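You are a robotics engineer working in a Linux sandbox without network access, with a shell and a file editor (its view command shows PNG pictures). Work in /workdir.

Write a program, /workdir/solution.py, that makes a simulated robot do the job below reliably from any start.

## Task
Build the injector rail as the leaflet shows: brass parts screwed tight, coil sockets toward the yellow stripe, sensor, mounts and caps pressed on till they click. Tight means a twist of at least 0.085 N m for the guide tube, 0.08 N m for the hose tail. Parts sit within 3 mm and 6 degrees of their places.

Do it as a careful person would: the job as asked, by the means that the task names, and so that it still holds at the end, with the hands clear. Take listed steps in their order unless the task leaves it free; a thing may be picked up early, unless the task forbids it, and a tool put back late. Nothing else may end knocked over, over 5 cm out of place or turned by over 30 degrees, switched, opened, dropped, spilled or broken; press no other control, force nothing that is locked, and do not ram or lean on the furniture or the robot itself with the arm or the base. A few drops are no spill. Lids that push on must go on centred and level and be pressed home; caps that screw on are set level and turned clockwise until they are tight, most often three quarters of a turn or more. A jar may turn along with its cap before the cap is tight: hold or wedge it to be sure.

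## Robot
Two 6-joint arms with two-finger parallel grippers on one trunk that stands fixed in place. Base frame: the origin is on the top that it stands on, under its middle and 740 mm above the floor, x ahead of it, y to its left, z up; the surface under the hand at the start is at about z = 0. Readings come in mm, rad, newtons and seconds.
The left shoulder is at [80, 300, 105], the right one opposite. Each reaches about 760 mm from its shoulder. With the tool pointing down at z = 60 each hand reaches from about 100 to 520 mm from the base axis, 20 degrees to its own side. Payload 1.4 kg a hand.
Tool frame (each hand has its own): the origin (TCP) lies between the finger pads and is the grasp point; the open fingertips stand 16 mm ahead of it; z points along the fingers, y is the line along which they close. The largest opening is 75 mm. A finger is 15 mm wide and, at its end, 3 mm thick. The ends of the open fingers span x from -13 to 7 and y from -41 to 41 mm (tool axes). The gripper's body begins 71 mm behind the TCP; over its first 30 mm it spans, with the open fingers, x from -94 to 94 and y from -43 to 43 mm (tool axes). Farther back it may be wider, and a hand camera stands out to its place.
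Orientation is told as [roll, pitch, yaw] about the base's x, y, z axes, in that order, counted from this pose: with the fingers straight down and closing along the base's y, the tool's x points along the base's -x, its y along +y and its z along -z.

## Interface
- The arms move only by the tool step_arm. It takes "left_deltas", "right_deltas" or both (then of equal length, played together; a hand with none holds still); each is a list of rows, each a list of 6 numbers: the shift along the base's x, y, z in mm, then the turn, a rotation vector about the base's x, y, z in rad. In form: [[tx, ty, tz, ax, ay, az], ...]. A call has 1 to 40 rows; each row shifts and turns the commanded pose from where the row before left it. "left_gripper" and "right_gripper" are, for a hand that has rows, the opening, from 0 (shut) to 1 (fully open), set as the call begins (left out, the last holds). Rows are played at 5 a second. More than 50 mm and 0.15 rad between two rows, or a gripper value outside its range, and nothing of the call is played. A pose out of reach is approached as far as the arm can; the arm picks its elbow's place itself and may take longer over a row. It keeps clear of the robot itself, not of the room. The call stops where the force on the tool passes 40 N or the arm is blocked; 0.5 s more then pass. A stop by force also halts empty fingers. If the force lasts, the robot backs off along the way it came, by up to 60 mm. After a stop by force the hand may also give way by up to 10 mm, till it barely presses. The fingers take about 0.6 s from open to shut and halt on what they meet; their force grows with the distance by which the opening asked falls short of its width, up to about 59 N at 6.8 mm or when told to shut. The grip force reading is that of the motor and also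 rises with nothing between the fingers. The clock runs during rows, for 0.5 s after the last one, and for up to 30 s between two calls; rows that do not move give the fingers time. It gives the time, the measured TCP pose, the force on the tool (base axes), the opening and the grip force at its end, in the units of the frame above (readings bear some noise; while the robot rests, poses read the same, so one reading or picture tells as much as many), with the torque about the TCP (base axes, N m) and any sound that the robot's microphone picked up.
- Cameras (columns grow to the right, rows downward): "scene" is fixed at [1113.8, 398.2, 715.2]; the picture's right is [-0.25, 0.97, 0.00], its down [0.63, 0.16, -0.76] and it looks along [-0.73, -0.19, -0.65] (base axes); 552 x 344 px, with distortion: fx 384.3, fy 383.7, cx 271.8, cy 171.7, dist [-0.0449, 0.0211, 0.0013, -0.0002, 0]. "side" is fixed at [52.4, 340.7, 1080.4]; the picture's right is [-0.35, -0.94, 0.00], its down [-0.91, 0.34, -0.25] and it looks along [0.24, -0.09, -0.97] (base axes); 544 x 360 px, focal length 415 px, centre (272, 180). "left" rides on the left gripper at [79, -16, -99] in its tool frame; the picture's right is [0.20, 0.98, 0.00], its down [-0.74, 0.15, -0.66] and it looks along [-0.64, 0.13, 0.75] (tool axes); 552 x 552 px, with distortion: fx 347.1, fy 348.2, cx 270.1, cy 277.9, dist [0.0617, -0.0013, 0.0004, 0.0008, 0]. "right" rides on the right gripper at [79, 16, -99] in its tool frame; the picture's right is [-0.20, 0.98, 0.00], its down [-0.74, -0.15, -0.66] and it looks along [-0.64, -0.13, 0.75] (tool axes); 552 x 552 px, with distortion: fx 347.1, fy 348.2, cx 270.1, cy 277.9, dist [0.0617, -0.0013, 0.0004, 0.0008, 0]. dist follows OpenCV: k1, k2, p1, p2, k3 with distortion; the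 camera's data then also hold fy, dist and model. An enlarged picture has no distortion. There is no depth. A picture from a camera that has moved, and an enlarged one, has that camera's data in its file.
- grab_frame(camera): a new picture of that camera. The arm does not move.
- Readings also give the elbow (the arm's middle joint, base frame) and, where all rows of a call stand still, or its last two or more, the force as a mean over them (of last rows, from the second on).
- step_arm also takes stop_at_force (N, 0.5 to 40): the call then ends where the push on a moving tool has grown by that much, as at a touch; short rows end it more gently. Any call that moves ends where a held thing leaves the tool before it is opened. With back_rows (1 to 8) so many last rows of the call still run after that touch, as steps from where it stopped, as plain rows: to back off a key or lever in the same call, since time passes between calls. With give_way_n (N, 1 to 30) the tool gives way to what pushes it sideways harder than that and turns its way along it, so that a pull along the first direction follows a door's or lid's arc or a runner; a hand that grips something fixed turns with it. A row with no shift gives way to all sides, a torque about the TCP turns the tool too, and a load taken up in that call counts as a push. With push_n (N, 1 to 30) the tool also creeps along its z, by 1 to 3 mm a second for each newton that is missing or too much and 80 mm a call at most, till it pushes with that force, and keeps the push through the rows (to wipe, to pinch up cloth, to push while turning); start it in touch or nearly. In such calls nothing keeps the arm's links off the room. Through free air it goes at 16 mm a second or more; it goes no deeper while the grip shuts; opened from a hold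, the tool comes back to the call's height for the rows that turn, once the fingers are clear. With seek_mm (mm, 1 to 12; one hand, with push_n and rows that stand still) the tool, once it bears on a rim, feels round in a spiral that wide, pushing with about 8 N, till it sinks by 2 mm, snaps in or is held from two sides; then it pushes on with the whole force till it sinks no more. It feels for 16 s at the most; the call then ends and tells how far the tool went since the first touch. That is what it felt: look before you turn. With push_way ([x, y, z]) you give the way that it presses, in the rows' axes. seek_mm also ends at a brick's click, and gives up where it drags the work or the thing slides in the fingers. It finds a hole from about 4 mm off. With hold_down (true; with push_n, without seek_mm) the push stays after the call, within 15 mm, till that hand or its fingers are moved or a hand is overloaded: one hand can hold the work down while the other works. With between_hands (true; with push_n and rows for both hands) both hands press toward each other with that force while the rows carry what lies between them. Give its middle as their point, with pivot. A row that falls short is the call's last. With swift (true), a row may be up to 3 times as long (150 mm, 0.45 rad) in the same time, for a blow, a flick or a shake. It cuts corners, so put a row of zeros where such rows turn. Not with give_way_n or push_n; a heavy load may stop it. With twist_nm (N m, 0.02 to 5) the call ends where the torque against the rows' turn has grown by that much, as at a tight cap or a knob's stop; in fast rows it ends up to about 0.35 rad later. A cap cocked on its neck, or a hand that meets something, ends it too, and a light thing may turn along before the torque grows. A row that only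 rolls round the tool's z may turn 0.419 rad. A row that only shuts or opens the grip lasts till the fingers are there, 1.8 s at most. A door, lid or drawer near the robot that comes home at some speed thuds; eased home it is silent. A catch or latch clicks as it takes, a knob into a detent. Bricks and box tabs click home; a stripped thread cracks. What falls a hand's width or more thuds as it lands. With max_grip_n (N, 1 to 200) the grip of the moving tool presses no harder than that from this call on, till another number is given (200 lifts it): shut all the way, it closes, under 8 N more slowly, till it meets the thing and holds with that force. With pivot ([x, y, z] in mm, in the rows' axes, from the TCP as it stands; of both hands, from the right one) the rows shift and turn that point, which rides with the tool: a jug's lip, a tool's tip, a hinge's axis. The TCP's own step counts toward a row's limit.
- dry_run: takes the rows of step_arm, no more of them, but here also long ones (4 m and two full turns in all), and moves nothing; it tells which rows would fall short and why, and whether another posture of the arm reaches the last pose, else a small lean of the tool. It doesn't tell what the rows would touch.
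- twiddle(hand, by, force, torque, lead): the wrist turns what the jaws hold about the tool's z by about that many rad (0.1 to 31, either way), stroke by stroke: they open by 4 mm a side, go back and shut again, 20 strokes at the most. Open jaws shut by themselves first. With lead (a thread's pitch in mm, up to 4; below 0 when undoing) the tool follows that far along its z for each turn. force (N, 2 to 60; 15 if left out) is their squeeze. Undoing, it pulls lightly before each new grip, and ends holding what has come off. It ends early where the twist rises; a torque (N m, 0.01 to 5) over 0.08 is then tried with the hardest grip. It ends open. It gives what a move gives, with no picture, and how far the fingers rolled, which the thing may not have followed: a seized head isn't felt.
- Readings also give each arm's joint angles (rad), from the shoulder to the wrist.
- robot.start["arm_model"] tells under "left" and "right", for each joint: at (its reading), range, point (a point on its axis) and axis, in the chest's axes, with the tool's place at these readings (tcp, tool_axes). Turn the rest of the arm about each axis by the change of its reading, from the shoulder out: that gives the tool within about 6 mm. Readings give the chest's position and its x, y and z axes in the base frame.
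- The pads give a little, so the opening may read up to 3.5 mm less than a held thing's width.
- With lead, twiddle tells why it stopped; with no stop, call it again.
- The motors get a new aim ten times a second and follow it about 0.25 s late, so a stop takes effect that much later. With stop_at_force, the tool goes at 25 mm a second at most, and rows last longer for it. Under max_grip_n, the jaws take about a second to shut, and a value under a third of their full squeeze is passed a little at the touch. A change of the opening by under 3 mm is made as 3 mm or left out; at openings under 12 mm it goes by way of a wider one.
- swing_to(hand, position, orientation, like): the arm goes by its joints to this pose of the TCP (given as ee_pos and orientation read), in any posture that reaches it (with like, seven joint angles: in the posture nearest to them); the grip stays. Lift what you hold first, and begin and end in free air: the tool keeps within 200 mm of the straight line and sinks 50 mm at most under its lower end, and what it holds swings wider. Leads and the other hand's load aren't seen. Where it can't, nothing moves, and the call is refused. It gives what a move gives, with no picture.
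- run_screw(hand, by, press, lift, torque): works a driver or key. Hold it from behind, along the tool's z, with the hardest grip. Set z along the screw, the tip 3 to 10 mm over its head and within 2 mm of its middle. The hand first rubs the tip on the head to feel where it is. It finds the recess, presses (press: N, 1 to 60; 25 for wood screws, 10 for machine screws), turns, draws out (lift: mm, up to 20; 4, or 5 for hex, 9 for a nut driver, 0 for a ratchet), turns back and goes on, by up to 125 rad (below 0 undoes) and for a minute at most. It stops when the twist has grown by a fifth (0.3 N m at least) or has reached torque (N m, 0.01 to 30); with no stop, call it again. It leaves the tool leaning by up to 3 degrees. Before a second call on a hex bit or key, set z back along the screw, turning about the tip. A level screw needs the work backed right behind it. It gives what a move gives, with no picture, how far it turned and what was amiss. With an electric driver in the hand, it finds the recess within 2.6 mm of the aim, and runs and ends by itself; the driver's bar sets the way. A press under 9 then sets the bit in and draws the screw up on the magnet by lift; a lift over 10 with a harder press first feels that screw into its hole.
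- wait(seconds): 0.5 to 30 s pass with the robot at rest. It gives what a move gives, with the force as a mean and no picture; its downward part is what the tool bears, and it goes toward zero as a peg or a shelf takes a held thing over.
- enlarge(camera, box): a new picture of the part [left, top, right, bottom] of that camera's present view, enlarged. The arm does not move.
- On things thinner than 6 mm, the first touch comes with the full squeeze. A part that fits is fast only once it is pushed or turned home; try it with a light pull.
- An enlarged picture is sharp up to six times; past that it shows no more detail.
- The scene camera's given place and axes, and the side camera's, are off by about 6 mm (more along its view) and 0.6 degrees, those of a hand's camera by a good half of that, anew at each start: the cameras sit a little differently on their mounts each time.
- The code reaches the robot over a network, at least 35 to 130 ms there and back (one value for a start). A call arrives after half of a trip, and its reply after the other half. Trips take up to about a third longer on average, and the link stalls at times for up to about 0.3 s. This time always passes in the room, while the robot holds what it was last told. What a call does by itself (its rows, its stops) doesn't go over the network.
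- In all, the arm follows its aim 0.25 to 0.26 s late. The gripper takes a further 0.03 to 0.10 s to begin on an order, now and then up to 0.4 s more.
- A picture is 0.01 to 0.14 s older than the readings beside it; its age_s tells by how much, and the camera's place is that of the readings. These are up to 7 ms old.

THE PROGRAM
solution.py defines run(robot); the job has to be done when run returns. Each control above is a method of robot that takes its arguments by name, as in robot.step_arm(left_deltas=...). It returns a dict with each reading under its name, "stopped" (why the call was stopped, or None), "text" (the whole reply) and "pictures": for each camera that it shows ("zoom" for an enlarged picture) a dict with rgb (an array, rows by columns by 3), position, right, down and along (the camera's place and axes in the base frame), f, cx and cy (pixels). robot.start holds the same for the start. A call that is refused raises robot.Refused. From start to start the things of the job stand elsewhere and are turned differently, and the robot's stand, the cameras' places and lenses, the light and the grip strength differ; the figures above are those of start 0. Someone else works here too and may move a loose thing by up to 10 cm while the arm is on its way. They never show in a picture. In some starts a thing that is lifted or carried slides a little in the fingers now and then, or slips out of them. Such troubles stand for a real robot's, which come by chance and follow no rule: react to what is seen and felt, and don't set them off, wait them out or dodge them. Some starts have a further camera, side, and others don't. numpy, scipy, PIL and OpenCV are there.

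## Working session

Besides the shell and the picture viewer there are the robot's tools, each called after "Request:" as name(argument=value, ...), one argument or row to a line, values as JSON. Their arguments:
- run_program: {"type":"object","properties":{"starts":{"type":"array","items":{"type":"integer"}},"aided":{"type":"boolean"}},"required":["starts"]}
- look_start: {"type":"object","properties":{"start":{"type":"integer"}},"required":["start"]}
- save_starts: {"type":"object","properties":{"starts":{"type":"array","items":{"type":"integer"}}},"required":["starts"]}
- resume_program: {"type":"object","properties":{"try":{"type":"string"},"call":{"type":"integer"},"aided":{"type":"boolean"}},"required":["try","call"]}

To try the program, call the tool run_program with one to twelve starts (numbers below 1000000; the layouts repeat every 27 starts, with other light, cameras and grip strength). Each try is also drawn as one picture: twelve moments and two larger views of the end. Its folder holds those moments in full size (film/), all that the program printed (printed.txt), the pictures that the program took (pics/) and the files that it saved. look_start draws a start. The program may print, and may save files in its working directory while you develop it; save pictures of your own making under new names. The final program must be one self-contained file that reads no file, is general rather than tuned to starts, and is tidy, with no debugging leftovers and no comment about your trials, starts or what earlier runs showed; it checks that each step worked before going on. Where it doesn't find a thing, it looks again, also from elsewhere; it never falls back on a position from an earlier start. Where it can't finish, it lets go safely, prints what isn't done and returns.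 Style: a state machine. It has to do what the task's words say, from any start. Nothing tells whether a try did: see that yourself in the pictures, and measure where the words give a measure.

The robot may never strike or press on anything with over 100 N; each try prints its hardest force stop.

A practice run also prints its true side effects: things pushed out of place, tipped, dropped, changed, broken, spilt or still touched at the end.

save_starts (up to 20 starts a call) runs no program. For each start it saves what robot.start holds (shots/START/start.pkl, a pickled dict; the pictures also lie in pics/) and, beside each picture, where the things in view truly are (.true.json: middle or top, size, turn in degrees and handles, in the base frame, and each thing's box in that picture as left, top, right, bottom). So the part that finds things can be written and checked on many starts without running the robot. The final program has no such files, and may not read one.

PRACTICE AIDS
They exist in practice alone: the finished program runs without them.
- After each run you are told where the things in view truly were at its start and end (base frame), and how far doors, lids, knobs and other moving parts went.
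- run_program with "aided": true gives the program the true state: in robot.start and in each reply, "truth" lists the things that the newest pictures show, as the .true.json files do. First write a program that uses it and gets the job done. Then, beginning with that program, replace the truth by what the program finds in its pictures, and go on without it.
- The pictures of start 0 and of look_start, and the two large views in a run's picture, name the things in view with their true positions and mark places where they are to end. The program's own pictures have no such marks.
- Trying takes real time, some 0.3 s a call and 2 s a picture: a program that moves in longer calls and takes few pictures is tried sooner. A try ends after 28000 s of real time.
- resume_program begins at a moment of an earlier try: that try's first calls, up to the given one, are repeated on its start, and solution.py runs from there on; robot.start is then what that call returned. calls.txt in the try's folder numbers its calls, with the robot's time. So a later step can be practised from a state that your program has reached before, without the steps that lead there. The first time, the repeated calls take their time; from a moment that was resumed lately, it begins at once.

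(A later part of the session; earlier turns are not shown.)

```bash
cd /workdir && cat src/f_arm.py src/g_bench.py src/i_eyes.py
```

```text
# ---------------------------------------------------------------------- arms

FULL_WIDTH = 75.0
GIVE = 1.3  # mm by which the arm yields to a newton
HELD_UP = 9.5  # mm above its aim, from which on the hand must be resting on something


class Trouble(Exception):
    """A step did not work out."""


class Arm:
    """Moves one arm. Poses and postures are true ones, as far as the calibration knows them."""

    def __init__(self, robot, hand, calibration):
        self.robot, self.hand, self.calibration = robot, hand, calibration
        self.reading = robot.start
        self.command = read_pose(self.reading, hand)
        self.table = None
        self.awake = self.calibrated = self.parked = self.snapped = False

    @property
    def read_q(self):
        q = inverse(read_pose(self.reading, self.hand), self.hand)
        if joint_room(q) > -0.1:
            return q
        j, s = self.reading[self.hand + "_joint angles"], SIDE[self.hand]
        return np.array([-s * j[0], j[1], j[3], j[4], s * (j[5] - math.pi / 2), s * j[6]])

    @property
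    def q(self):
        return self.read_q + self.calibration.joint_error(self.hand, self.read_q)

    @property
    def base(self):
        return self.calibration.base(self.hand)

    @property
    def shoulder(self):
        return apply(self.base, arm_base(self.hand))

    @property
    def pose(self):
        return self.base @ forward(self.q, self.hand)

    @property
    def width(self):
        return self.reading[self.hand + "_gripper_width"]

    def to_read(self, q):
        return q - self.calibration.joint_error(self.hand, q)

    def room_at(self, q):
        return -1.0 if q is None else min(joint_room(self.to_read(q)), joint_room(q) + 0.03)

    def solve(self, T, margin=0.05):
        q = inverse(inv(self.base) @ T, self.hand)
        return q if self.room_at(q) > margin else None

    def aim(self, q):
        return forward(np.clip(self.to_read(q), JOINT_LOW + 0.012, JOINT_HIGH - 0.012), self.hand)

    def note(self, reading, trust):
        """Takes in a reply. The command is drawn toward the measured pose by some share, or more when far off."""
        self.reading = reading
        self.snapped |= "snap" in reading["text"] or "click" in reading["text"]
        d = gap(self.command, read_pose(reading, self.hand))
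        if reading.get("stopped") or "out of reach" in reading["text"]:
            trust = 1.0
        elif trust:
            trust = max(trust, 1 - 3.5 / (norm(d[:3]) + 1e-9))
        self.command = self.command @ small(trust * d)

    def rows(self, aims):
        return [[float(x) for x in (*(B - A)[:3, 3], *turn_vector(B[:3, :3] @ A[:3, :3].T))]
                for A, B in zip([self.command, *aims], aims)]

    def play(self, aims, width=None, trust=0.25, **options):
        """Plays poses, given as the readings would have them. Gives the reason for a stop, if there was one."""
        if width is not None:
            options[self.hand + "_gripper"] = float(np.clip(width / FULL_WIDTH, 0, 1))
        while aims:
            aims = [T for A, B in zip([self.command, *aims], aims) for T in between(A, B, 45, 0.145)]
            reading = self.robot.step_arm(**{self.hand + "_deltas": self.rows(aims[:40])}, **options)
            self.command, aims = aims[:40][-1], aims[40:]
            self.note(reading, trust)
            if reading.get("stopped") or aims and "would meet" in reading["text"]:
                return reading.get("stopped") or "it would meet the robot"
        return None

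    def is_allowed(self, q):
        """Asks the robot whether it would let the arm into a posture."""
        aims = [self.aim(step) for step in np.linspace(self.q, q, 7)[1:]]
        return "no clear posture" not in self.robot.dry_run(**{self.hand + "_deltas": self.rows(aims)})["text"]

    def follow(self, route, width=None):
        """Goes through some postures, gently at the start and at the end."""
        route = [self.q, *route[1:]]
        dense = [a + (b - a) * s for a, b in zip(route, route[1:]) for s in np.linspace(0, 1, 30)]
        aims = [self.aim(q) for q in dense]
        steps = [gap(A, B) for A, B in zip(aims, aims[1:])]
        rows = np.cumsum([0] + [max(norm(d[:3]) / 36, norm(d[3:]) / 0.115) + 1e-6 for d in steps])
        n = math.ceil(rows[-1]) + 1
        pace = np.cumsum([min(1.0, (i + 1) / 2, (n - i) / 2) for i in range(n)])
        at = pace / pace[-1] * rows[-1]
        postures = np.column_stack([np.interp(at, rows, column) for column in np.transpose(dense)])
        aims = [self.aim(q) for q in postures]
        stopped = self.play(aims + aims[-1:], width)
        if stopped:
            raise Trouble("the arm was stopped: " + stopped)

    def aim_at(self, T):
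        q = inverse(inv(self.base) @ T, self.hand)
        if q is None:
            raise Trouble("a pose is out of reach")
        return self.aim(q)

    def slide(self, T, step=12.0, width=None):
        """Goes straight to a pose."""
        stopped = self.play(between(self.command, self.aim_at(T), step, 0.008 * step), width)
        if stopped:
            raise Trouble("the arm was stopped: " + stopped)
        if self.pose[2, 3] > T[2, 3] + HELD_UP:
            raise Trouble("something is in the way under the hand")

    def settle(self, T, tolerance, point=(0, 0, 12), tries=6):
        """Corrects until a point of the tool is that near to its place; along the tool twice that will do."""
        for attempt in range(tries + 1):
            miss = (apply(self.pose, point) - apply(T, point)) @ T[:3, :3]
            if norm(miss * [1, 1, 0.5]) < tolerance * (1 + 0.08 * attempt) or attempt == tries:
                return norm(miss)
            self.command = self.command @ small(0.3 * gap(self.command, read_pose(self.reading, self.hand)))
            self.slide(T, 6)

    def push(self, force, aims=None, rows=5, **options):
        """Pushes straight down. The command then lies beyond the tool by as much as the arm yields."""
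        way = (self.aim_at(shift(z=-5) @ self.pose) - self.aim_at(self.pose))[:3, 3]
        way /= norm(way)
        stopped = self.play(aims or [self.command] * rows, trust=1.0, push_n=force, push_way=way.tolist(), **options)
        borne = np.clip(-way @ self.reading[self.hand + "_contact_force"], 0, 40)
        self.command = shift(*way * GIVE * borne * (not stopped)) @ self.command
        return stopped

    def grip(self, width):
        self.play([self.command], width, 0.0)

    def rise(self, height, width=None):
        """Goes straight up, by less where the arm's reach ends."""
        for share in (1.0, 0.6, 0.3):
            T = shift(z=height * share) @ self.pose
            if self.solve(T, 0) is not None:
                self.slide(T, 10, width)
                self.settle(T, 4.0, tries=2)
                break

    def picture(self, box=None):
        if box is None:
            return self.robot.grab_frame(camera=self.hand)["pictures"][self.hand]
        return self.robot.enlarge(camera=self.hand, box=box)["pictures"]["zoom"]


# --------------------------------------------------------------------- bench

BENCH_HALF_WIDTH = 520.0
FLOORS = {"brass": 0.1, "blue": 0.12, "green": 0.1, "orange": 0.04, "black": 0.25, "steel": 0.012}
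LEAST_SCORE = {"brass": 0.4, "blue": 0.4, "green": 0.35, "orange": 0.35, "black": 0.45, "steel": 0.3}


class Bench:
    """What is known to be where, in the rail's frame."""

    def __init__(self, calibration, arms):
        self.calibration, self.arms = calibration, arms
        self.slots, self.parts, self.leaflet = assembly(), [], None
        self.failed_poses, self.barred_poses, self.dismissed, self.fallen = [], [], [], set()

    def fitted(self, without=()):
        return [(slot.kind.model, slot.seen) for slot in self.slots if slot.filled and slot not in without]

    def fixtures(self, without=()):
        return [(RAIL, np.eye(4)), (HOLDER, np.eye(4)), *self.fitted(without)]

    def robot_blocks(self):
        stand = self.calibration.stand()
        uprights = MAST + [(*arm_base(hand)[:2], 48, 140) for hand in HANDS]
        return [block(stand, (x, x), (y, y), (0, top), radius) for x, y, radius, top in uprights]

    def parked_balls(self, arm):
        q = park_posture(arm.hand)
        balls = np.concatenate([link_balls(q, arm.hand), [(*apply(forward(q, arm.hand), (-20, 0, -70)), 110)]])
        return np.column_stack([apply(arm.base, balls[:, :3]), balls[:, 3]])

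    def tall_blocks(self, arm):
        """The robot with its other arm parked, the leaflet and the neighbours' benches."""
        blocks = self.robot_blocks()
        for other in self.arms:
            if other is not arm:
                blocks += [pillar(x, y, r, z + r, z - r) for x, y, z, r in self.parked_balls(other)]
        if self.leaflet is None:
            blocks.append(block(np.eye(4), (170, 500), (-330, 330), (0, 280)))
        else:
            blocks.append(block(self.leaflet @ pose(ry(27 * DEG)), (-3, 40), (-218, 218), (0, 300)))
            blocks.append(block(self.leaflet, (75, 200), (-218, 218), (0, 150)))
            blocks.append(block(self.leaflet, (30, 200), (-218, 218), (0, 60)))
        for side in (1, -1):
            beyond = sorted((side * BENCH_HALF_WIDTH, side * 1200))
            blocks += [block(np.eye(4), (-150, 0), beyond, (0, 90)), block(np.eye(4), (0, 500), beyond, (0, 290))]
        return blocks

    def blocks(self, arm, without=()):
        things = self.fixtures(without) + [(part.kind.model, part.pose) for part in self.parts if part not in without]
        return self.tall_blocks(arm) + [b for model, T in things for b in blocks_of(model, T)]

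    def prepare(self, view):
        """Gives a view its camera's pose, and marks where it shows the open table."""
        view.camera = self.calibration.camera(view)
        things = [(RAIL, np.eye(4)), *self.fitted()] + ([] if self.leaflet is None else [(LEAFLET, self.leaflet)])
        solids = [apply(T, corners) for model, T in things for corners in model.corners]
        for T, half, radius in self.robot_blocks():
            solids.append(apply(inv(T), rod("", radius, -half[2], half[2], sides=12)[1]))
        view.open = view.valid & ~view.cover(solids, inv(view.camera), round(view.f / 170))
        return view

    def find_leaflet(self, views):
        self.leaflet = None
        place = Plan([self.prepare(view) for view in views]).leaflet()
        if place is not None:
            steps = itertools.product(range(-8, 17, 3), range(-48, 49, 3), np.arange(-3, 4, 1.5) * DEG)
            self.leaflet = max((place @ flat(*step) for step in steps), key=lambda T: leaflet_fit(views, T)) @ shift(-4)

    def guises(self, paint):
        """The kinds and stances in which loose parts of some paint may still be found."""
        return [(kind, stance) for kind in KINDS for stance in kind.stances
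                if kind.paint == paint and (stance not in kind.rare or kind in self.fallen)
                and any(slot.kind is kind and not slot.filled for slot in self.slots)]

    def within_reach(self, point):
        return (abs(point[1]) < BENCH_HALF_WIDTH - 15 and apply(inv(self.calibration.stand()), point)[0] > -50
                and min(norm(point - arm.shoulder) for arm in self.arms) < 820)

    def lookouts(self):
        """Places all over the bench, so that close views of them show all of it."""
        points = np.array([(x, y, 10.0) for x in range(-260, 401, 150) for y in range(-425, 426, 170)])
        room = distances(self.tall_blocks(self.arms[0]), points)
        return [point for point in points[room > 10] if self.within_reach(point)]

    def detect(self, views):
        """The parts that some views show."""
        plan, found = Plan(views), []
        for paint, floor in FLOORS.items():
            points = [np.array([x, y, 0.0]) for x, y in plan.peaks(paint, floor)] if self.guises(paint) else []
            points = [point for point in points if self.within_reach(point) and not (
                paint in ("steel", "black") and distances(blocks_of(HOLDER, np.eye(4)), point[None])[0] < 5)]
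            free = (point for point in points
                    if all(norm(part.centre[:2] - point[:2]) > part.kind.radius + 11 for part in found))
            for point in itertools.islice(free, 45):
                part = identify(views, point, self.guises(paint))
                if part and part.score > LEAST_SCORE[paint] and not any(overlap(part, other) for other in found):
                    found.append(part)
        return found

    def update(self, views):
        """Takes in what some views show: parts that have come, moved or gone. Nearer views count for more."""
        found = self.detect(views)
        for known in list(self.parts):
            guises = [guise for guise in self.guises(known.kind.paint) if guise[0] is known.kind]
            if not guises:
                self.forget(known)
            elif not any(part.kind is known.kind and overlap(known, part) for part in found):
                again = identify(views, known.place[:3, 3], guises)
                if again and again.score < 0.45 * known.score and again.seen_from < known.seen_from + 130:
                    self.forget(known)
        for part in found:
            if all(part.seen_from < known.seen_from + 130 if part.kind is known.kind else part.score > known.score
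                   for known in self.parts if overlap(known, part)):
                self.enter(part)

    def enter(self, part):
        """Notes a part in place of those that were thought to be there."""
        mistakes = sum(other.kind is part.kind and norm(other.centre - part.centre) < 16 for other in self.dismissed)
        part.setbacks = max(part.setbacks, 2 * mistakes)
        for known in self.parts:
            if overlap(known, part):
                self.forget(known)
                part.setbacks = max(part.setbacks, known.setbacks * (known.kind is part.kind))
        self.parts.append(part)

    def forget(self, part):
        self.parts = [other for other in self.parts if other is not part]

    def free_spots(self, arms, toward, without):
        """A few places on the table with room around them, in easy reach of some arms, the best first."""
        points = np.array([(x, y, 2.0) for x in range(-240, 241, 20) for y in range(-420, 421, 20)])
        plates = [block(arm.base @ shift(*arm_base(arm.hand)[:2]), (-40, 40), (-105, 105), (0, 4)) for arm in self.arms]
        room = distances(self.blocks(arms[0], without), points)
        score = np.minimum(room, 85) - np.linalg.norm(points[:, :2] - toward[:2], axis=1) / 14
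        score -= np.maximum(150 - distances(self.tall_blocks(arms[0]), points + 140 * UP), 0) * 0.5
        score[(room < 35) | (distances(plates, points) < 30)] = -np.inf
        for arm in arms:
            reach = np.linalg.norm(points[:, :2] - arm.shoulder[:2], axis=1)
            score -= np.maximum(np.abs(reach - 310) - 70, 0) * 0.7
        spots = []
        while len(spots) < 7 and score.max() > -100:
            spots.append(points[score.argmax(), :2])
            score[np.linalg.norm(points[:, :2] - spots[-1], axis=1) < 75] = -np.inf
        return spots


def overlap(a, b):
    """Whether two parts would stand in each other's room."""
    if norm(a.centre[:2] - b.centre[:2]) > 55:
        return False
    a, b = sorted((a, b), key=lambda part: part.kind.length)
    room = distances(blocks_of(b.kind.model, b.pose), np.array([(*a.centre[:2], b.centre[2])]))[0]
    return room < a.kind.radius + (3 if a.kind is PLUNGER and b.kind is not PLUNGER else -3)


# ------------------------------------------------------------------- looking

BLANKET = block(np.eye(4), (-900, 900), (-900, 900), (0, 30))
SURVEY_SWINGS = {"left": np.arange(-1.0, 1.9, 0.4), "right": np.arange(1.0, -1.1, -0.4)}
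HELD_SPREAD = spread((1.0, 0.5, 0.8), (0.7, 1.5, 1.0))
SLIPPED_SPREAD = spread((4.0, 0.7, 5.0), (1.0, 12.0, 2.0))


def survey_posture(hand, swing):
    return np.array([swing, -0.1, 1.45, 1.45, -0.45 * SIDE[hand], 1.57 * SIDE[hand]])


def park_posture(hand):
    return np.array([0.5 * SIDE[hand], -0.6, 1.9, 1.45, 0, 0])


class Eyes:
    """Takes the hand cameras where they can see, and measures things in their pictures."""

    def __init__(self, bench):
        self.bench, self.calibration = bench, bench.calibration

    def try_travel(self, arm, q, width=None, load=()):
        space = Space(arm, self.bench.blocks(arm) + [BLANKET], max(arm.width, width or 0), load)
        route = None if q is None else space.route(arm.q, q)
        if route:
            arm.parked = False
            arm.follow(route, width)
        return bool(route)

    def travel(self, arm, q, width=None, load=()):
        if not self.try_travel(arm, q, width, load):
            raise Trouble("no clear way for the arm")

    def view(self, arm, picture, masked=True):
        view = View(picture, arm.hand, arm.read_q, arm.width, arm.table)
        if masked:
            view.hide_hand(self.calibration.mount(arm.hand), 4)
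        view.camera = self.calibration.camera(view)
        return view

    def zoom(self, arm, point, span, masked=True):
        """An enlarged view of a ball around a point."""
        lens = arm.robot.start["pictures"][arm.hand]
        place = apply(inv(arm.pose @ self.calibration.mount(arm.hand)), point)
        size = np.array(lens["rgb"].shape[1::-1])
        half = int(np.clip(span * lens["f"] / place[2], size[0] / 11, size.min() / 2))
        centre = np.clip(place[:2] / place[2] * lens["f"] + [lens["cx"], lens["cy"]], half, size - half).astype(int)
        return self.view(arm, arm.picture([int(x) for x in (*(centre - half), *(centre + half))]), masked)

    def look(self, arm, others=()):
        """A view of the bench, and the rail's fit in it if it shows. others: (model, pose) of more things."""
        view = self.view(arm, arm.picture())
        things = [(model, inv(view.camera) @ T) for model, T in [*self.bench.fitted(), *others]]
        fit = sight_rail(view, self.calibration, things)
        return self.bench.prepare(view), fit

    def viewpoints(self, arm, point, ranges):
        """Postures that show a point in the free half of the picture: (posture, angle from above, range)."""
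        blocks, mount = self.bench.blocks(arm), self.calibration.mount(arm.hand)
        space, tall = Space(arm, blocks + [BLANKET], arm.width), self.bench.tall_blocks(arm)
        out = math.atan2(*(point - arm.shoulder)[1::-1])
        for tilt, lean, roll, distance in itertools.product((-20, -5, 10, 25, 40), (0, 22, -22, 44, -44),
                                                            (0, 35, -35, 70, -70, 105, -105), ranges):
            R = rz(out) @ ry(-tilt * DEG) @ rx(lean * DEG) @ rz(roll * DEG) @ DOWN
            ray = R @ mount[:3, :3] @ [0, -0.33, 0.944]
            q = arm.solve(pose(R, point - ray * distance - R @ mount[:3, 3]), 0.08) if ray[2] < -0.5 else None
            sight = point - np.outer(np.arange(30, distance, 20), ray)
            if q is not None and distances(tall, sight).min() > 15 and space.room(q) > 18:
                yield q, math.acos(-ray[2]), distance

    def go_to_see(self, arm, point, used):
        """Takes the camera near a point, a little aslant from above, unlike the postures in a list; adds to that."""
        def cost(option):
            q, slant, distance = option
            sameness = sum(max(0.0, 1 - norm(q - other)) for other in used)
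            return abs(slant - 32 * DEG) * 4 + distance / 120 + norm(q - arm.q) / 2 + sameness * 6
        for ranges in ((210, 270), (340, 420, 500)):
            for q, _, _ in sorted(self.viewpoints(arm, point, ranges), key=cost)[:3]:
                if self.try_travel(arm, q):
                    used.append(q)
                    return True
        return False

    def survey(self, arm):
        """Views of the table all around an arm, from high up."""
        shots, swings = [], SURVEY_SWINGS[arm.hand]
        for swing in swings if abs(arm.q[0] - swings[0]) < abs(arm.q[0] - swings[-1]) else swings[::-1]:
            q = survey_posture(arm.hand, swing)
            if not self.calibration.x.any():
                arm.parked = False
                arm.follow([arm.q, q], 0)
            elif not self.try_travel(arm, q, 0):
                continue
            shots.append((arm.picture(), arm.read_q, arm.width))
        shots = shots or [(arm.picture(), arm.read_q, arm.width)]
        if arm.table is None:
            arm.table = table_colour([picture for picture, _, _ in shots])
        views = [View(picture, arm.hand, q, width, arm.table) for picture, q, width in shots]
        for view in views:
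            view.hide_hand(self.calibration.mount(arm.hand), 6)
        return views

    def calibrate(self, arm, count=9):
        """Looks at the rail from postures that differ much, and from others if it shows too seldom. Gives the views."""
        views, fits = [], 0
        for end, ranges in ((70, (200, 290, 380)), (30, (290, 380)), (10, (250, 330, 420))):
            options = [q for y in (-end, end) for q, _, _ in self.viewpoints(arm, np.array([0, y, 20]), ranges)]
            chosen = [arm.q]
            while options and len(chosen) <= count:
                chosen.append(max(options, key=lambda q: min(norm((q - c) * [1, 1, 1, 1, 1, 0.6]) for c in chosen)))
            todo = chosen[1:]
            while todo:
                q = todo.pop(int(np.argmin([norm(q - arm.q) for q in todo])))
                if self.try_travel(arm, q):
                    view, fit = self.look(arm)
                    views.append(view)
                    fits += fit is not None
            arm.calibrated = fits >= 4
            if arm.calibrated:
                break
        return views

    def loose_part(self, arm, part):
        """Looks closely at where a part should be, and notes what is there. Gives that if it is of the same kind."""
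        view = self.zoom(arm, part.centre, 52)
        others = [(model, inv(view.camera) @ T) for model, T in self.bench.fixtures()]
        found = recognise(view, part, self.bench.guises(part.kind.paint), others)
        self.bench.forget(part)
        if found:
            found.setbacks = part.setbacks
            self.bench.enter(found)
        return found if found and found.kind is part.kind else None

    def held_part(self, arm, kind, held, view=None):
        """Measures a part's pose in the tool's frame, from where it should be; None if it isn't seen there."""
        if view is None:
            view = self.zoom(arm, apply(arm.pose @ held, (0, 0, kind.length / 2)), 36, masked=False)
        view.valid, to_camera, A = view.inside, inv(self.calibration.mount(arm.hand)), adjoint(inv(held))
        hand = [(Model([("unsure", corners) for corners in hand_solids(grip_width(kind, held))], spacing=500), to_camera)]
        fits = [Fit(view, kind.model, to_camera @ held, A @ covariance @ A.T, reach * view.f / 130, hand)
                for covariance, reach in ((HELD_SPREAD, 2.0), (SLIPPED_SPREAD, 7.0))]
        fit = fits[1] if fits[1].support > fits[0].support + 0.08 else fits[0]
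        return inv(to_camera) @ fit.pose if fit.support > 0.35 else None

    def seated_part(self, arm, slot):
        """Measures the pose of the part in a slot from where the hand is; None if it isn't seen there."""
        view, rail = self.look(arm)
        camera = view.camera if rail is None else inv(rail.pose)
        if slot.kind in (COIL, PLUNGER):
            view = self.zoom(arm, apply(slot.pose, (0, 0, 15)), 45)
        things = [(model, inv(camera) @ T) for model, T in self.bench.fixtures([slot])]
        yaws = range(0, 60, 12) if slot.fastening == "screw" else range(-24, 25, 12) if slot.kind is COIL else [0]
        reach = view.f / norm(slot.pose[:3, 3] - camera[:3, 3])
        guesses = [inv(camera) @ slot.pose @ pose(rz(yaw * DEG), (0, 0, z)) for z in range(0, 12, 2) for yaw in yaws]
        fits = [Fit(view, slot.kind.model, T, spread((0.6, 0.6, 2), (2, 2, 8)), 2 * reach, things)
                for T in sorted(guesses, key=lambda T: agreement(view, slot.kind.model, T, things))[-3:]]
        fit = max(fits, key=lambda fit: fit.support)
        return camera @ fit.pose if fit.support > 0.45 and fit.length > 12 else None
```

```bash
cd /workdir && cat src/h_plan.py
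```

```text
# ------------------------------------------------------------------ planning

TIP_CORNERS = np.array([(x, y, 16.0) for x in (-4.8, 4.8) for y in (-1, 1)])
TIP_CLEARANCE, PAD = 2.5, 8.0
PICK_HOVER, SEAT_HOVER, LET_GO = 38.0, 6.0, 7.0


def between_fingers(kind, held, margin=0.0):
    """Where the closing fingers meet a part: the least and the greatest y."""
    x, y, z = apply(held, kind.skin).T
    met = y[(z < 16 + margin) & (x < 4.8 + margin) & (x > 0.9 * z - 19.2 - 1.35 * margin)]
    return np.array([met.min(), met.max()]) if len(met) else np.zeros(2)


def across_socket(kind, held):
    return kind is COIL and abs(held[1, 0]) > 0.95


def on_nut(kind, held):
    return kind.paint == "brass" and np.ptp(between_fingers(kind, held, -4.0)) > 22.5


def grip_width(kind, held):
    """The opening with which a part is held."""
    return 42.0 if across_socket(kind, held) else 25.5 if on_nut(kind, held) else 2 * kind.radius


def centred(kind, held):
    """A part's pose in the tool's frame after the closing fingers have centred and squared it."""
    axis = held[:3, 2]
    point = apply(held, (0, 0, -(held[:3, 3] - [0, 0, PAD]) @ axis))
    hinge = np.cross(axis, axis * [1, 0, 1])
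    square = turn(hinge / (norm(hinge) + 1e-9) * math.asin(abs(axis[1])))
    held = pose(square, point * [1, 0, 1]) @ shift(*-point) @ held
    return held @ pose(rz(math.atan(held[1, 1] / held[1, 0]))) @ shift(-6) if across_socket(kind, held) else held


def misfit(kind, held):
    """By how much the fingers may close on something else than the section that they should take."""
    spans = np.array([np.ptp(between_fingers(kind, held, margin)) for margin in (-1.0, 1.0)])
    return 0.0 if on_nut(kind, held) else np.abs(spans - grip_width(kind, held)).max()


def clearance(T, width):
    """The height of the hand's lowest point."""
    balls = tool_balls("left", width)
    return (balls[:, :3] @ T[2, :3] + T[2, 3] - balls[:, 3]).min()


class Grasp:
    """A way to take a part.

    tool: the tool's pose in the part's place; way: the way out from there; held: the part's pose in the tool's frame.
    """

    def __init__(self, kind, rest, tool, width, cost, way=UP):
        self.tool, self.width, self.cost, self.way = tool, width, cost, way
        self.held = centred(kind, inv(tool) @ rest)


def plain_grasp(kind, stance, cost, R, height, skew=0.0):
    """The pads on the part's axis, or as near to it as the table lets them."""
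    rest = kind.stances[stance]
    aside = 6 * across_socket(kind, inv(pose(R)) @ rest)
    T = pose(R, apply(rest, (aside, 0, height))) @ shift(z=-PAD)
    width = 2 * (kind.radius + aside) / math.cos(skew) + 16 * abs(math.tan(skew))
    lift = max(0.0, TIP_CLEARANCE - apply(T, TIP_CORNERS * [1, width / 2 + 7, 1])[:, 2].min()) / -R[2, 2]
    grasp = Grasp(kind, rest, T @ shift(z=-lift), width, cost)
    return grasp if lift < 11 and misfit(kind, grasp.held) < 1 and not on_nut(kind, grasp.held) else None


def grasps_for(kind, stance):
    """The usual ways to take a part in some stance, the best first. A positive tilt brings the camera down."""
    grasps = []
    if stance in LYING:
        for spin, tilt, lean, skew, k in itertools.product(
                (0, 180), (48, 44, 38, 30, 20, 10, 0, -15, -30), (0, 10, -10, 20, -20),
                (0, 12, -12, 22, -22, 32, -32), range(len(kind.grips))):
            spread_of_pads = (kind.radius * abs(math.sin(skew * DEG)) + 4.8) / math.cos(skew * DEG)
            low, high = kind.body[0] + spread_of_pads, kind.body[1] - spread_of_pads
            if low < high and not (k and (lean or skew)):
                R = rx(lean * DEG) @ rz((spin + skew) * DEG) @ ry(-tilt * DEG) @ DOWN
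                cost = abs(tilt) / 15 + abs(lean) / 3 + (skew / 7) ** 2 + k / 2
                height = kind.grips[k] if kind.length > 30 or abs(tilt) > 35 else kind.grips[k] - 4
                height = max((low + high) / 2, min(height, high - 3)) if skew else height
                options = (plain_grasp(kind, stance, cost + more / 2, R, height + more, skew * DEG)
                           for more in (0, 2, 4, 6) if not more or height + more < high + 2)
                grasps.append(next(filter(None, options), None))
    else:
        heights = kind.grips if stance == "upright" else [kind.length - h for h in kind.grips]
        for spin, tilt, k in itertools.product(range(0, 360, 15), (0, 10, 20, 30, 38, 45, 50, 55, -15, -30, -38),
                                               range(len(heights))):
            awkward = 3 * (kind is COIL and abs(math.sin(spin * DEG)) > 0.4)
            R = rz(spin * DEG) @ ry(-tilt * DEG) @ DOWN
            grasps.append(plain_grasp(kind, stance, abs(tilt) / 5 + k + awkward, R, heights[k]))
    return sorted(filter(None, grasps), key=lambda grasp: grasp.cost)


GRASPS = {(kind, stance): grasps_for(kind, stance) for kind in KINDS for stance in kind.stances}
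ODD_RANGE = np.array([(-75 * DEG, -45 * DEG, -120 * DEG, 0.2, PAD, 0), (75 * DEG, 72 * DEG, 120 * DEG, 0.88, 14, 4)])


def odd_grasp(part, outward, yaw, tilt, spin, share, pad, lift):
    """A grasp from any side, for a part at the end of the arm's reach or in a tight place."""
    kind, rest = part.kind, part.kind.stances[part.stance]
    R = rz(outward + yaw) @ ry(-tilt) @ rz(spin) @ DOWN
    T = pose(R, apply(rest, (0, 0, share * kind.length)) + lift * UP) @ shift(z=-pad)
    points = apply(inv(T) @ rest, kind.skin[::3])
    across = points[points[:, 2] < 20, 1]
    skew, lean = math.asin(abs(R[:, 1] @ rest[:3, 2])), math.asin(abs(R[2, 1]))
    way = UP - R[:, 1] * R[2, 1] - 0.6 * R[:, 2]
    cost = 10 + (skew / DEG / 7) ** 2 + (lean / DEG / 12) ** 2 + (pad - PAD) / 2 + abs(share - 0.65) * 6 + lift
    return Grasp(kind, rest, T @ shift(y=(across.max() + across.min()) / 2), np.ptp(across), cost, way / norm(way))


class Move:
    """Taking a part with one arm and putting it down again. into: the slot, or else result: the part afterwards."""

    def __init__(self, arm, grasp, opening, cost, held):
        self.arm, self.grasp, self.opening, self.cost, self.held = arm, grasp, opening, cost, held
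        self.tilt = math.atan2(-held[0, 2], -held[2, 2])
        self.goal = self.into = self.result = None

    @property
    def target(self):
        """The pose in which the part is left."""
        return self.goal @ self.held

    def ending(self, cost, goal, into=None, result=None):
        move = Move(self.arm, self.grasp, self.opening, self.cost + cost, self.held)
        move.goal, move.into, move.result = goal, into, result
        return move


def release_width(kind, move):
    """The opening with which a part is left on the table."""
    return min(move.opening, grip_width(kind, move.held) + 18)


def likeness(A, B):
    return max(0.0, 1 - norm(gap(A, B) * [1, 1, 1, 40, 40, 40]) / 40)


def cheapest(options):
    return min(options, key=lambda option: option[0], default=None)


class Planner:
    """Finds the next move that brings a part toward its slot. A daring one goes nearer to things and to limits."""

    def __init__(self, bench, arms, part, slot, daring):
        self.bench, self.arms, self.part, self.slot, self.kind = bench, arms, part, slot, part.kind
        self.margin, self.daring, self.memory = 2.0 if daring else 4.0, daring, {}
        self.blocks = {arm: bench.blocks(arm, [part]) for arm in arms}
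        self.to_base = {arm: inv(arm.base) for arm in arms}

    def once(self, work, *arguments, key=None):
        """What some work gives; it is done only the first time."""
        key = (work, key or arguments)
        if key not in self.memory:
            self.memory[key] = work(*arguments)
        return self.memory[key]

    def space(self, arm, width):
        return Space(arm, self.blocks[arm], width)

    def postures(self, arm, T, out):
        """The postures at a pose and at the end of a way out from it; None where the arm has none."""
        postures = []
        for share in (0, 1):
            postures.append(inverse(self.to_base[arm] @ shift(*share * out) @ T, arm.hand))
            if joint_room(postures[-1]) < 0.02 or arm.room_at(postures[-1]) < (0.035 if self.daring else 0.06):
                return None
        return postures

    def price(self, arm, T, width, out, on_table=True):
        """What it costs to be at a pose and to come and go by some way; None where that can't be done."""
        postures, space = self.postures(arm, T, out), self.once(self.space, arm, width)
        room = space.room(postures[0], on_table) if postures else -1
        if room < self.margin or space.room(postures[1]) < self.margin:
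            return None
        if any(likeness(T, other) > 0.7 for other in self.bench.barred_poses):
            return None
        failures = sum(likeness(T, other) for other in self.bench.failed_poses)
        return max(0.0, 10 - room) / 2 + max(0.0, 0.25 - min(map(arm.room_at, postures))) * 10 + 8 * failures

    def odd_grasps(self, arm, part):
        """Tries grasps at random, then ever nearer to the best of them."""
        outward = math.atan2(*(part.centre - arm.shoulder)[1::-1]) - heading(part.place)
        random, pool = np.random.default_rng(len(self.bench.failed_poses)), []
        for count in range(7000 if norm(part.centre - arm.shoulder) < 800 else 0):
            x = random.uniform(*ODD_RANGE)
            if count > 3500 and pool:
                x = np.clip(pool[random.integers(len(pool[:12]))][1] + 0.1 * (x - ODD_RANGE.mean(0)), *ODD_RANGE)
            grasp = odd_grasp(part, outward, *x)
            T, opening = part.place @ grasp.tool, round(grasp.width + 11)
            postures = opening <= FULL_WIDTH and self.postures(arm, T, PICK_HOVER * part.place[:3, :3] @ grasp.way)
            if postures:
                room = self.once(self.space, arm, opening).room(postures[0], True)
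                short = max(0.0, self.margin + 1 - room) + max(0.0, TIP_CLEARANCE - clearance(grasp.tool, opening))
                short += min(3.0, max(0.0, misfit(part.kind, grasp.held) - 1))
                pool = sorted([*pool, (grasp.cost + 12 * short, x, grasp)], key=lambda entry: entry[0])[:400]
        return [grasp for _, _, grasp in pool if misfit(part.kind, grasp.held) < 1.5
                and clearance(grasp.tool, grasp.width + 11) > TIP_CLEARANCE - 0.5]

    def picks(self, part):
        """The ways to take a part, the cheapest for each way of holding it."""
        found = {}
        for arm in self.arms:
            odd = self.odd_grasps(arm, part) if self.daring and part is self.part else []
            for grasp in GRASPS[self.kind, part.stance] + odd:
                key = self.hold(arm, grasp.held, 0.4)
                for extra, cost in ((18, 0), (11, 1.5))[grasp in odd:]:
                    if grasp.cost < min(found[key].cost if key in found else 99, 15 + 99 * (part is self.part)):
                        opening = min(round(grasp.width + extra), FULL_WIDTH)
                        out = PICK_HOVER * part.place[:3, :3] @ grasp.way
                        price = self.price(arm, part.place @ grasp.tool, opening, out)
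                        if price is not None:
                            if key not in found or grasp.cost + price + cost < found[key].cost:
                                found[key] = Move(arm, grasp, opening, grasp.cost + price + cost, grasp.held)
                            break
        return sorted(found.values(), key=lambda move: move.cost)

    def hold(self, arm, held, fineness=1.0):
        """A key that is the same for grasps that hold the part alike."""
        numbers = [*held[:3, 3], *50 * held[:3, 2], *10 * held[:3, 0] * (self.kind is COIL)]
        return (arm, *np.round(np.array(numbers) * fineness))

    def seating(self, pick):
        """The best (cost, tool pose) that puts a held part home, or None."""
        options, rise = [], self.slot.entry + 2 * SEAT_HOVER - self.slot.pose[2, 3] + 10
        low, high = (-68, -35) if self.kind is SENSOR else (-8, 36)
        for spin in range(0, 1 if self.kind is COIL else 360, 10) if low < pick.tilt / DEG < high else ():
            T = self.slot.pose @ pose(rz(spin * DEG)) @ inv(pick.held)
            price = self.price(pick.arm, T, grip_width(self.kind, pick.held) + LET_GO, rise * UP, False)
            if price is not None:
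                options.append((price + abs(pick.arm.solve(T, 0)[5]) / 2, T))
        return cheapest(options)

    def endings(self, pick, stance):
        """Tool poses, in the frame of the new place, that leave the part in some stance; with their costs."""
        held, options = pick.held, []
        rolls = (0, 16, -16, 45, -45, 75, -75) if self.kind is COIL else (0, 180, 12, -12, 168, -168)
        for lean, roll in itertools.product((0, 4, -4, 8, -8, 12, -12), rolls if stance in LYING else [0]):
            spin = roll * DEG + (0 if self.kind is COIL else math.atan2(held[1, 0], held[1, 1]))
            T = pose(ry(lean * DEG)) @ self.kind.stances[stance] @ pose(rz(spin))
            T = self.kind.resting(T) @ inv(held)
            if T[2, 2] < 0 and clearance(T, grip_width(self.kind, held) + LET_GO) > TIP_CLEARANCE - 1.5:
                options.append((abs(lean) / 2 + 2 * bool(roll % 180), T))
        return sorted(options, key=lambda option: option[0])[:3]

    def putting(self, pick, result):
        """The best (cost, tool pose) that leaves a held part as result; a round one may stand turned any way."""
        options, width = [], release_width(self.kind, pick)
        for cost, T in self.once(self.endings, pick, result.stance, key=(self.hold(pick.arm, pick.held), result.stance)):
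            for spin in [0] if directed(self.kind, result.stance) else range(0, 360, 20):
                if not options or cost + 0.5 < cheapest(options)[0]:
                    goal = result.place @ pose(rz(spin * DEG)) @ T
                    price = self.price(pick.arm, goal, width, PICK_HOVER * UP)
                    options += [] if price is None else [(cost + price, goal)]
        return cheapest(options)

    def finish(self, pick, result=None):
        """The move that starts with a pick and ends in the slot, or else as result; None if there is none."""
        key = self.hold(pick.arm, pick.held)
        if result is None:
            option = self.once(self.seating, pick, key=key)
            return option and pick.ending(*option, into=self.slot)
        option = self.once(self.putting, pick, result, key=(key, result))
        return option and pick.ending(*option, result=result)

    def best_move(self, part, result=None):
        best = None
        for pick in self.once(self.picks, part)[:40]:
            if best and pick.cost >= best.cost:
                break
            move = self.finish(pick, result)
            best = move if move and (best is None or move.cost < best.cost) else best
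        return best

    def stopovers(self):
        """Places and stances in which the part might be put down on its way."""
        target = self.slot.pose[:3, 3]
        groups = [[min(self.arms, key=lambda arm: norm(arm.shoulder - target))]] + [self.arms] * (len(self.arms) > 1)
        states = []
        for group in groups:
            spots = self.bench.free_spots(group, (2 * target + self.part.centre) / 3, [self.part])
            for stance, spot in itertools.product(self.kind.stances, spots):
                if self.part.stance in (stance, *self.kind.rare) or stance not in ("inverted", *self.kind.rare):
                    out = math.atan2(*(spot - group[0].shoulder[:2])[::-1])
                    turns = (90, -90, 135, -135, 180, 0) if directed(self.kind, stance) else (0,)
                    states += [Part(self.kind, stance, flat(*spot, out + a * DEG)) for a in turns]
        return states

    def search(self, part, depth):
        """The first move of the best way that it finds with so many stopovers; its cost is that of the whole way."""
        if depth == 0:
            return self.best_move(part)
        moves, last_stance = [], "lying" if self.kind is SENSOR else "upright"
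        for result in self.once(self.stopovers):
            if result is not part and (depth > 1 or result.stance == last_stance):
                move = self.best_move(part, result)
                then = move and self.once(self.search, result, depth - 1)
                if then:
                    move.cost += then.cost + 6
                    moves.append(move)
                    if len(moves) > 2 or part is not self.part:
                        break
        return min(moves, key=lambda move: move.cost, default=None)

    def next_move(self):
        best = None
        for depth in range(4):
            move = self.search(self.part, depth)
            if move and (best is None or move.cost < best.cost):
                best = move
            if best and best.cost < 10 * (depth + 1) + self.once(self.picks, self.part)[0].cost:
                break
        return best

    def still_suits(self, move, place):
        """Whether a move's grasp can be made with the part a little off its place."""
        self.margin, self.daring = 1.5, True
        out = PICK_HOVER * place[:3, :3] @ move.grasp.way
        return self.price(move.arm, place @ move.grasp.tool, move.opening, out) is not None

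    def amend(self, move, held):
        """The rest of a move, planned anew for the part as it really sits in the fingers."""
        pick = Move(move.arm, move.grasp, move.opening, 0.0, held)
        self.memory = {(self.picks, (self.part,)): [pick]}
        return self.finish(pick, move.result) or self.next_move()
```

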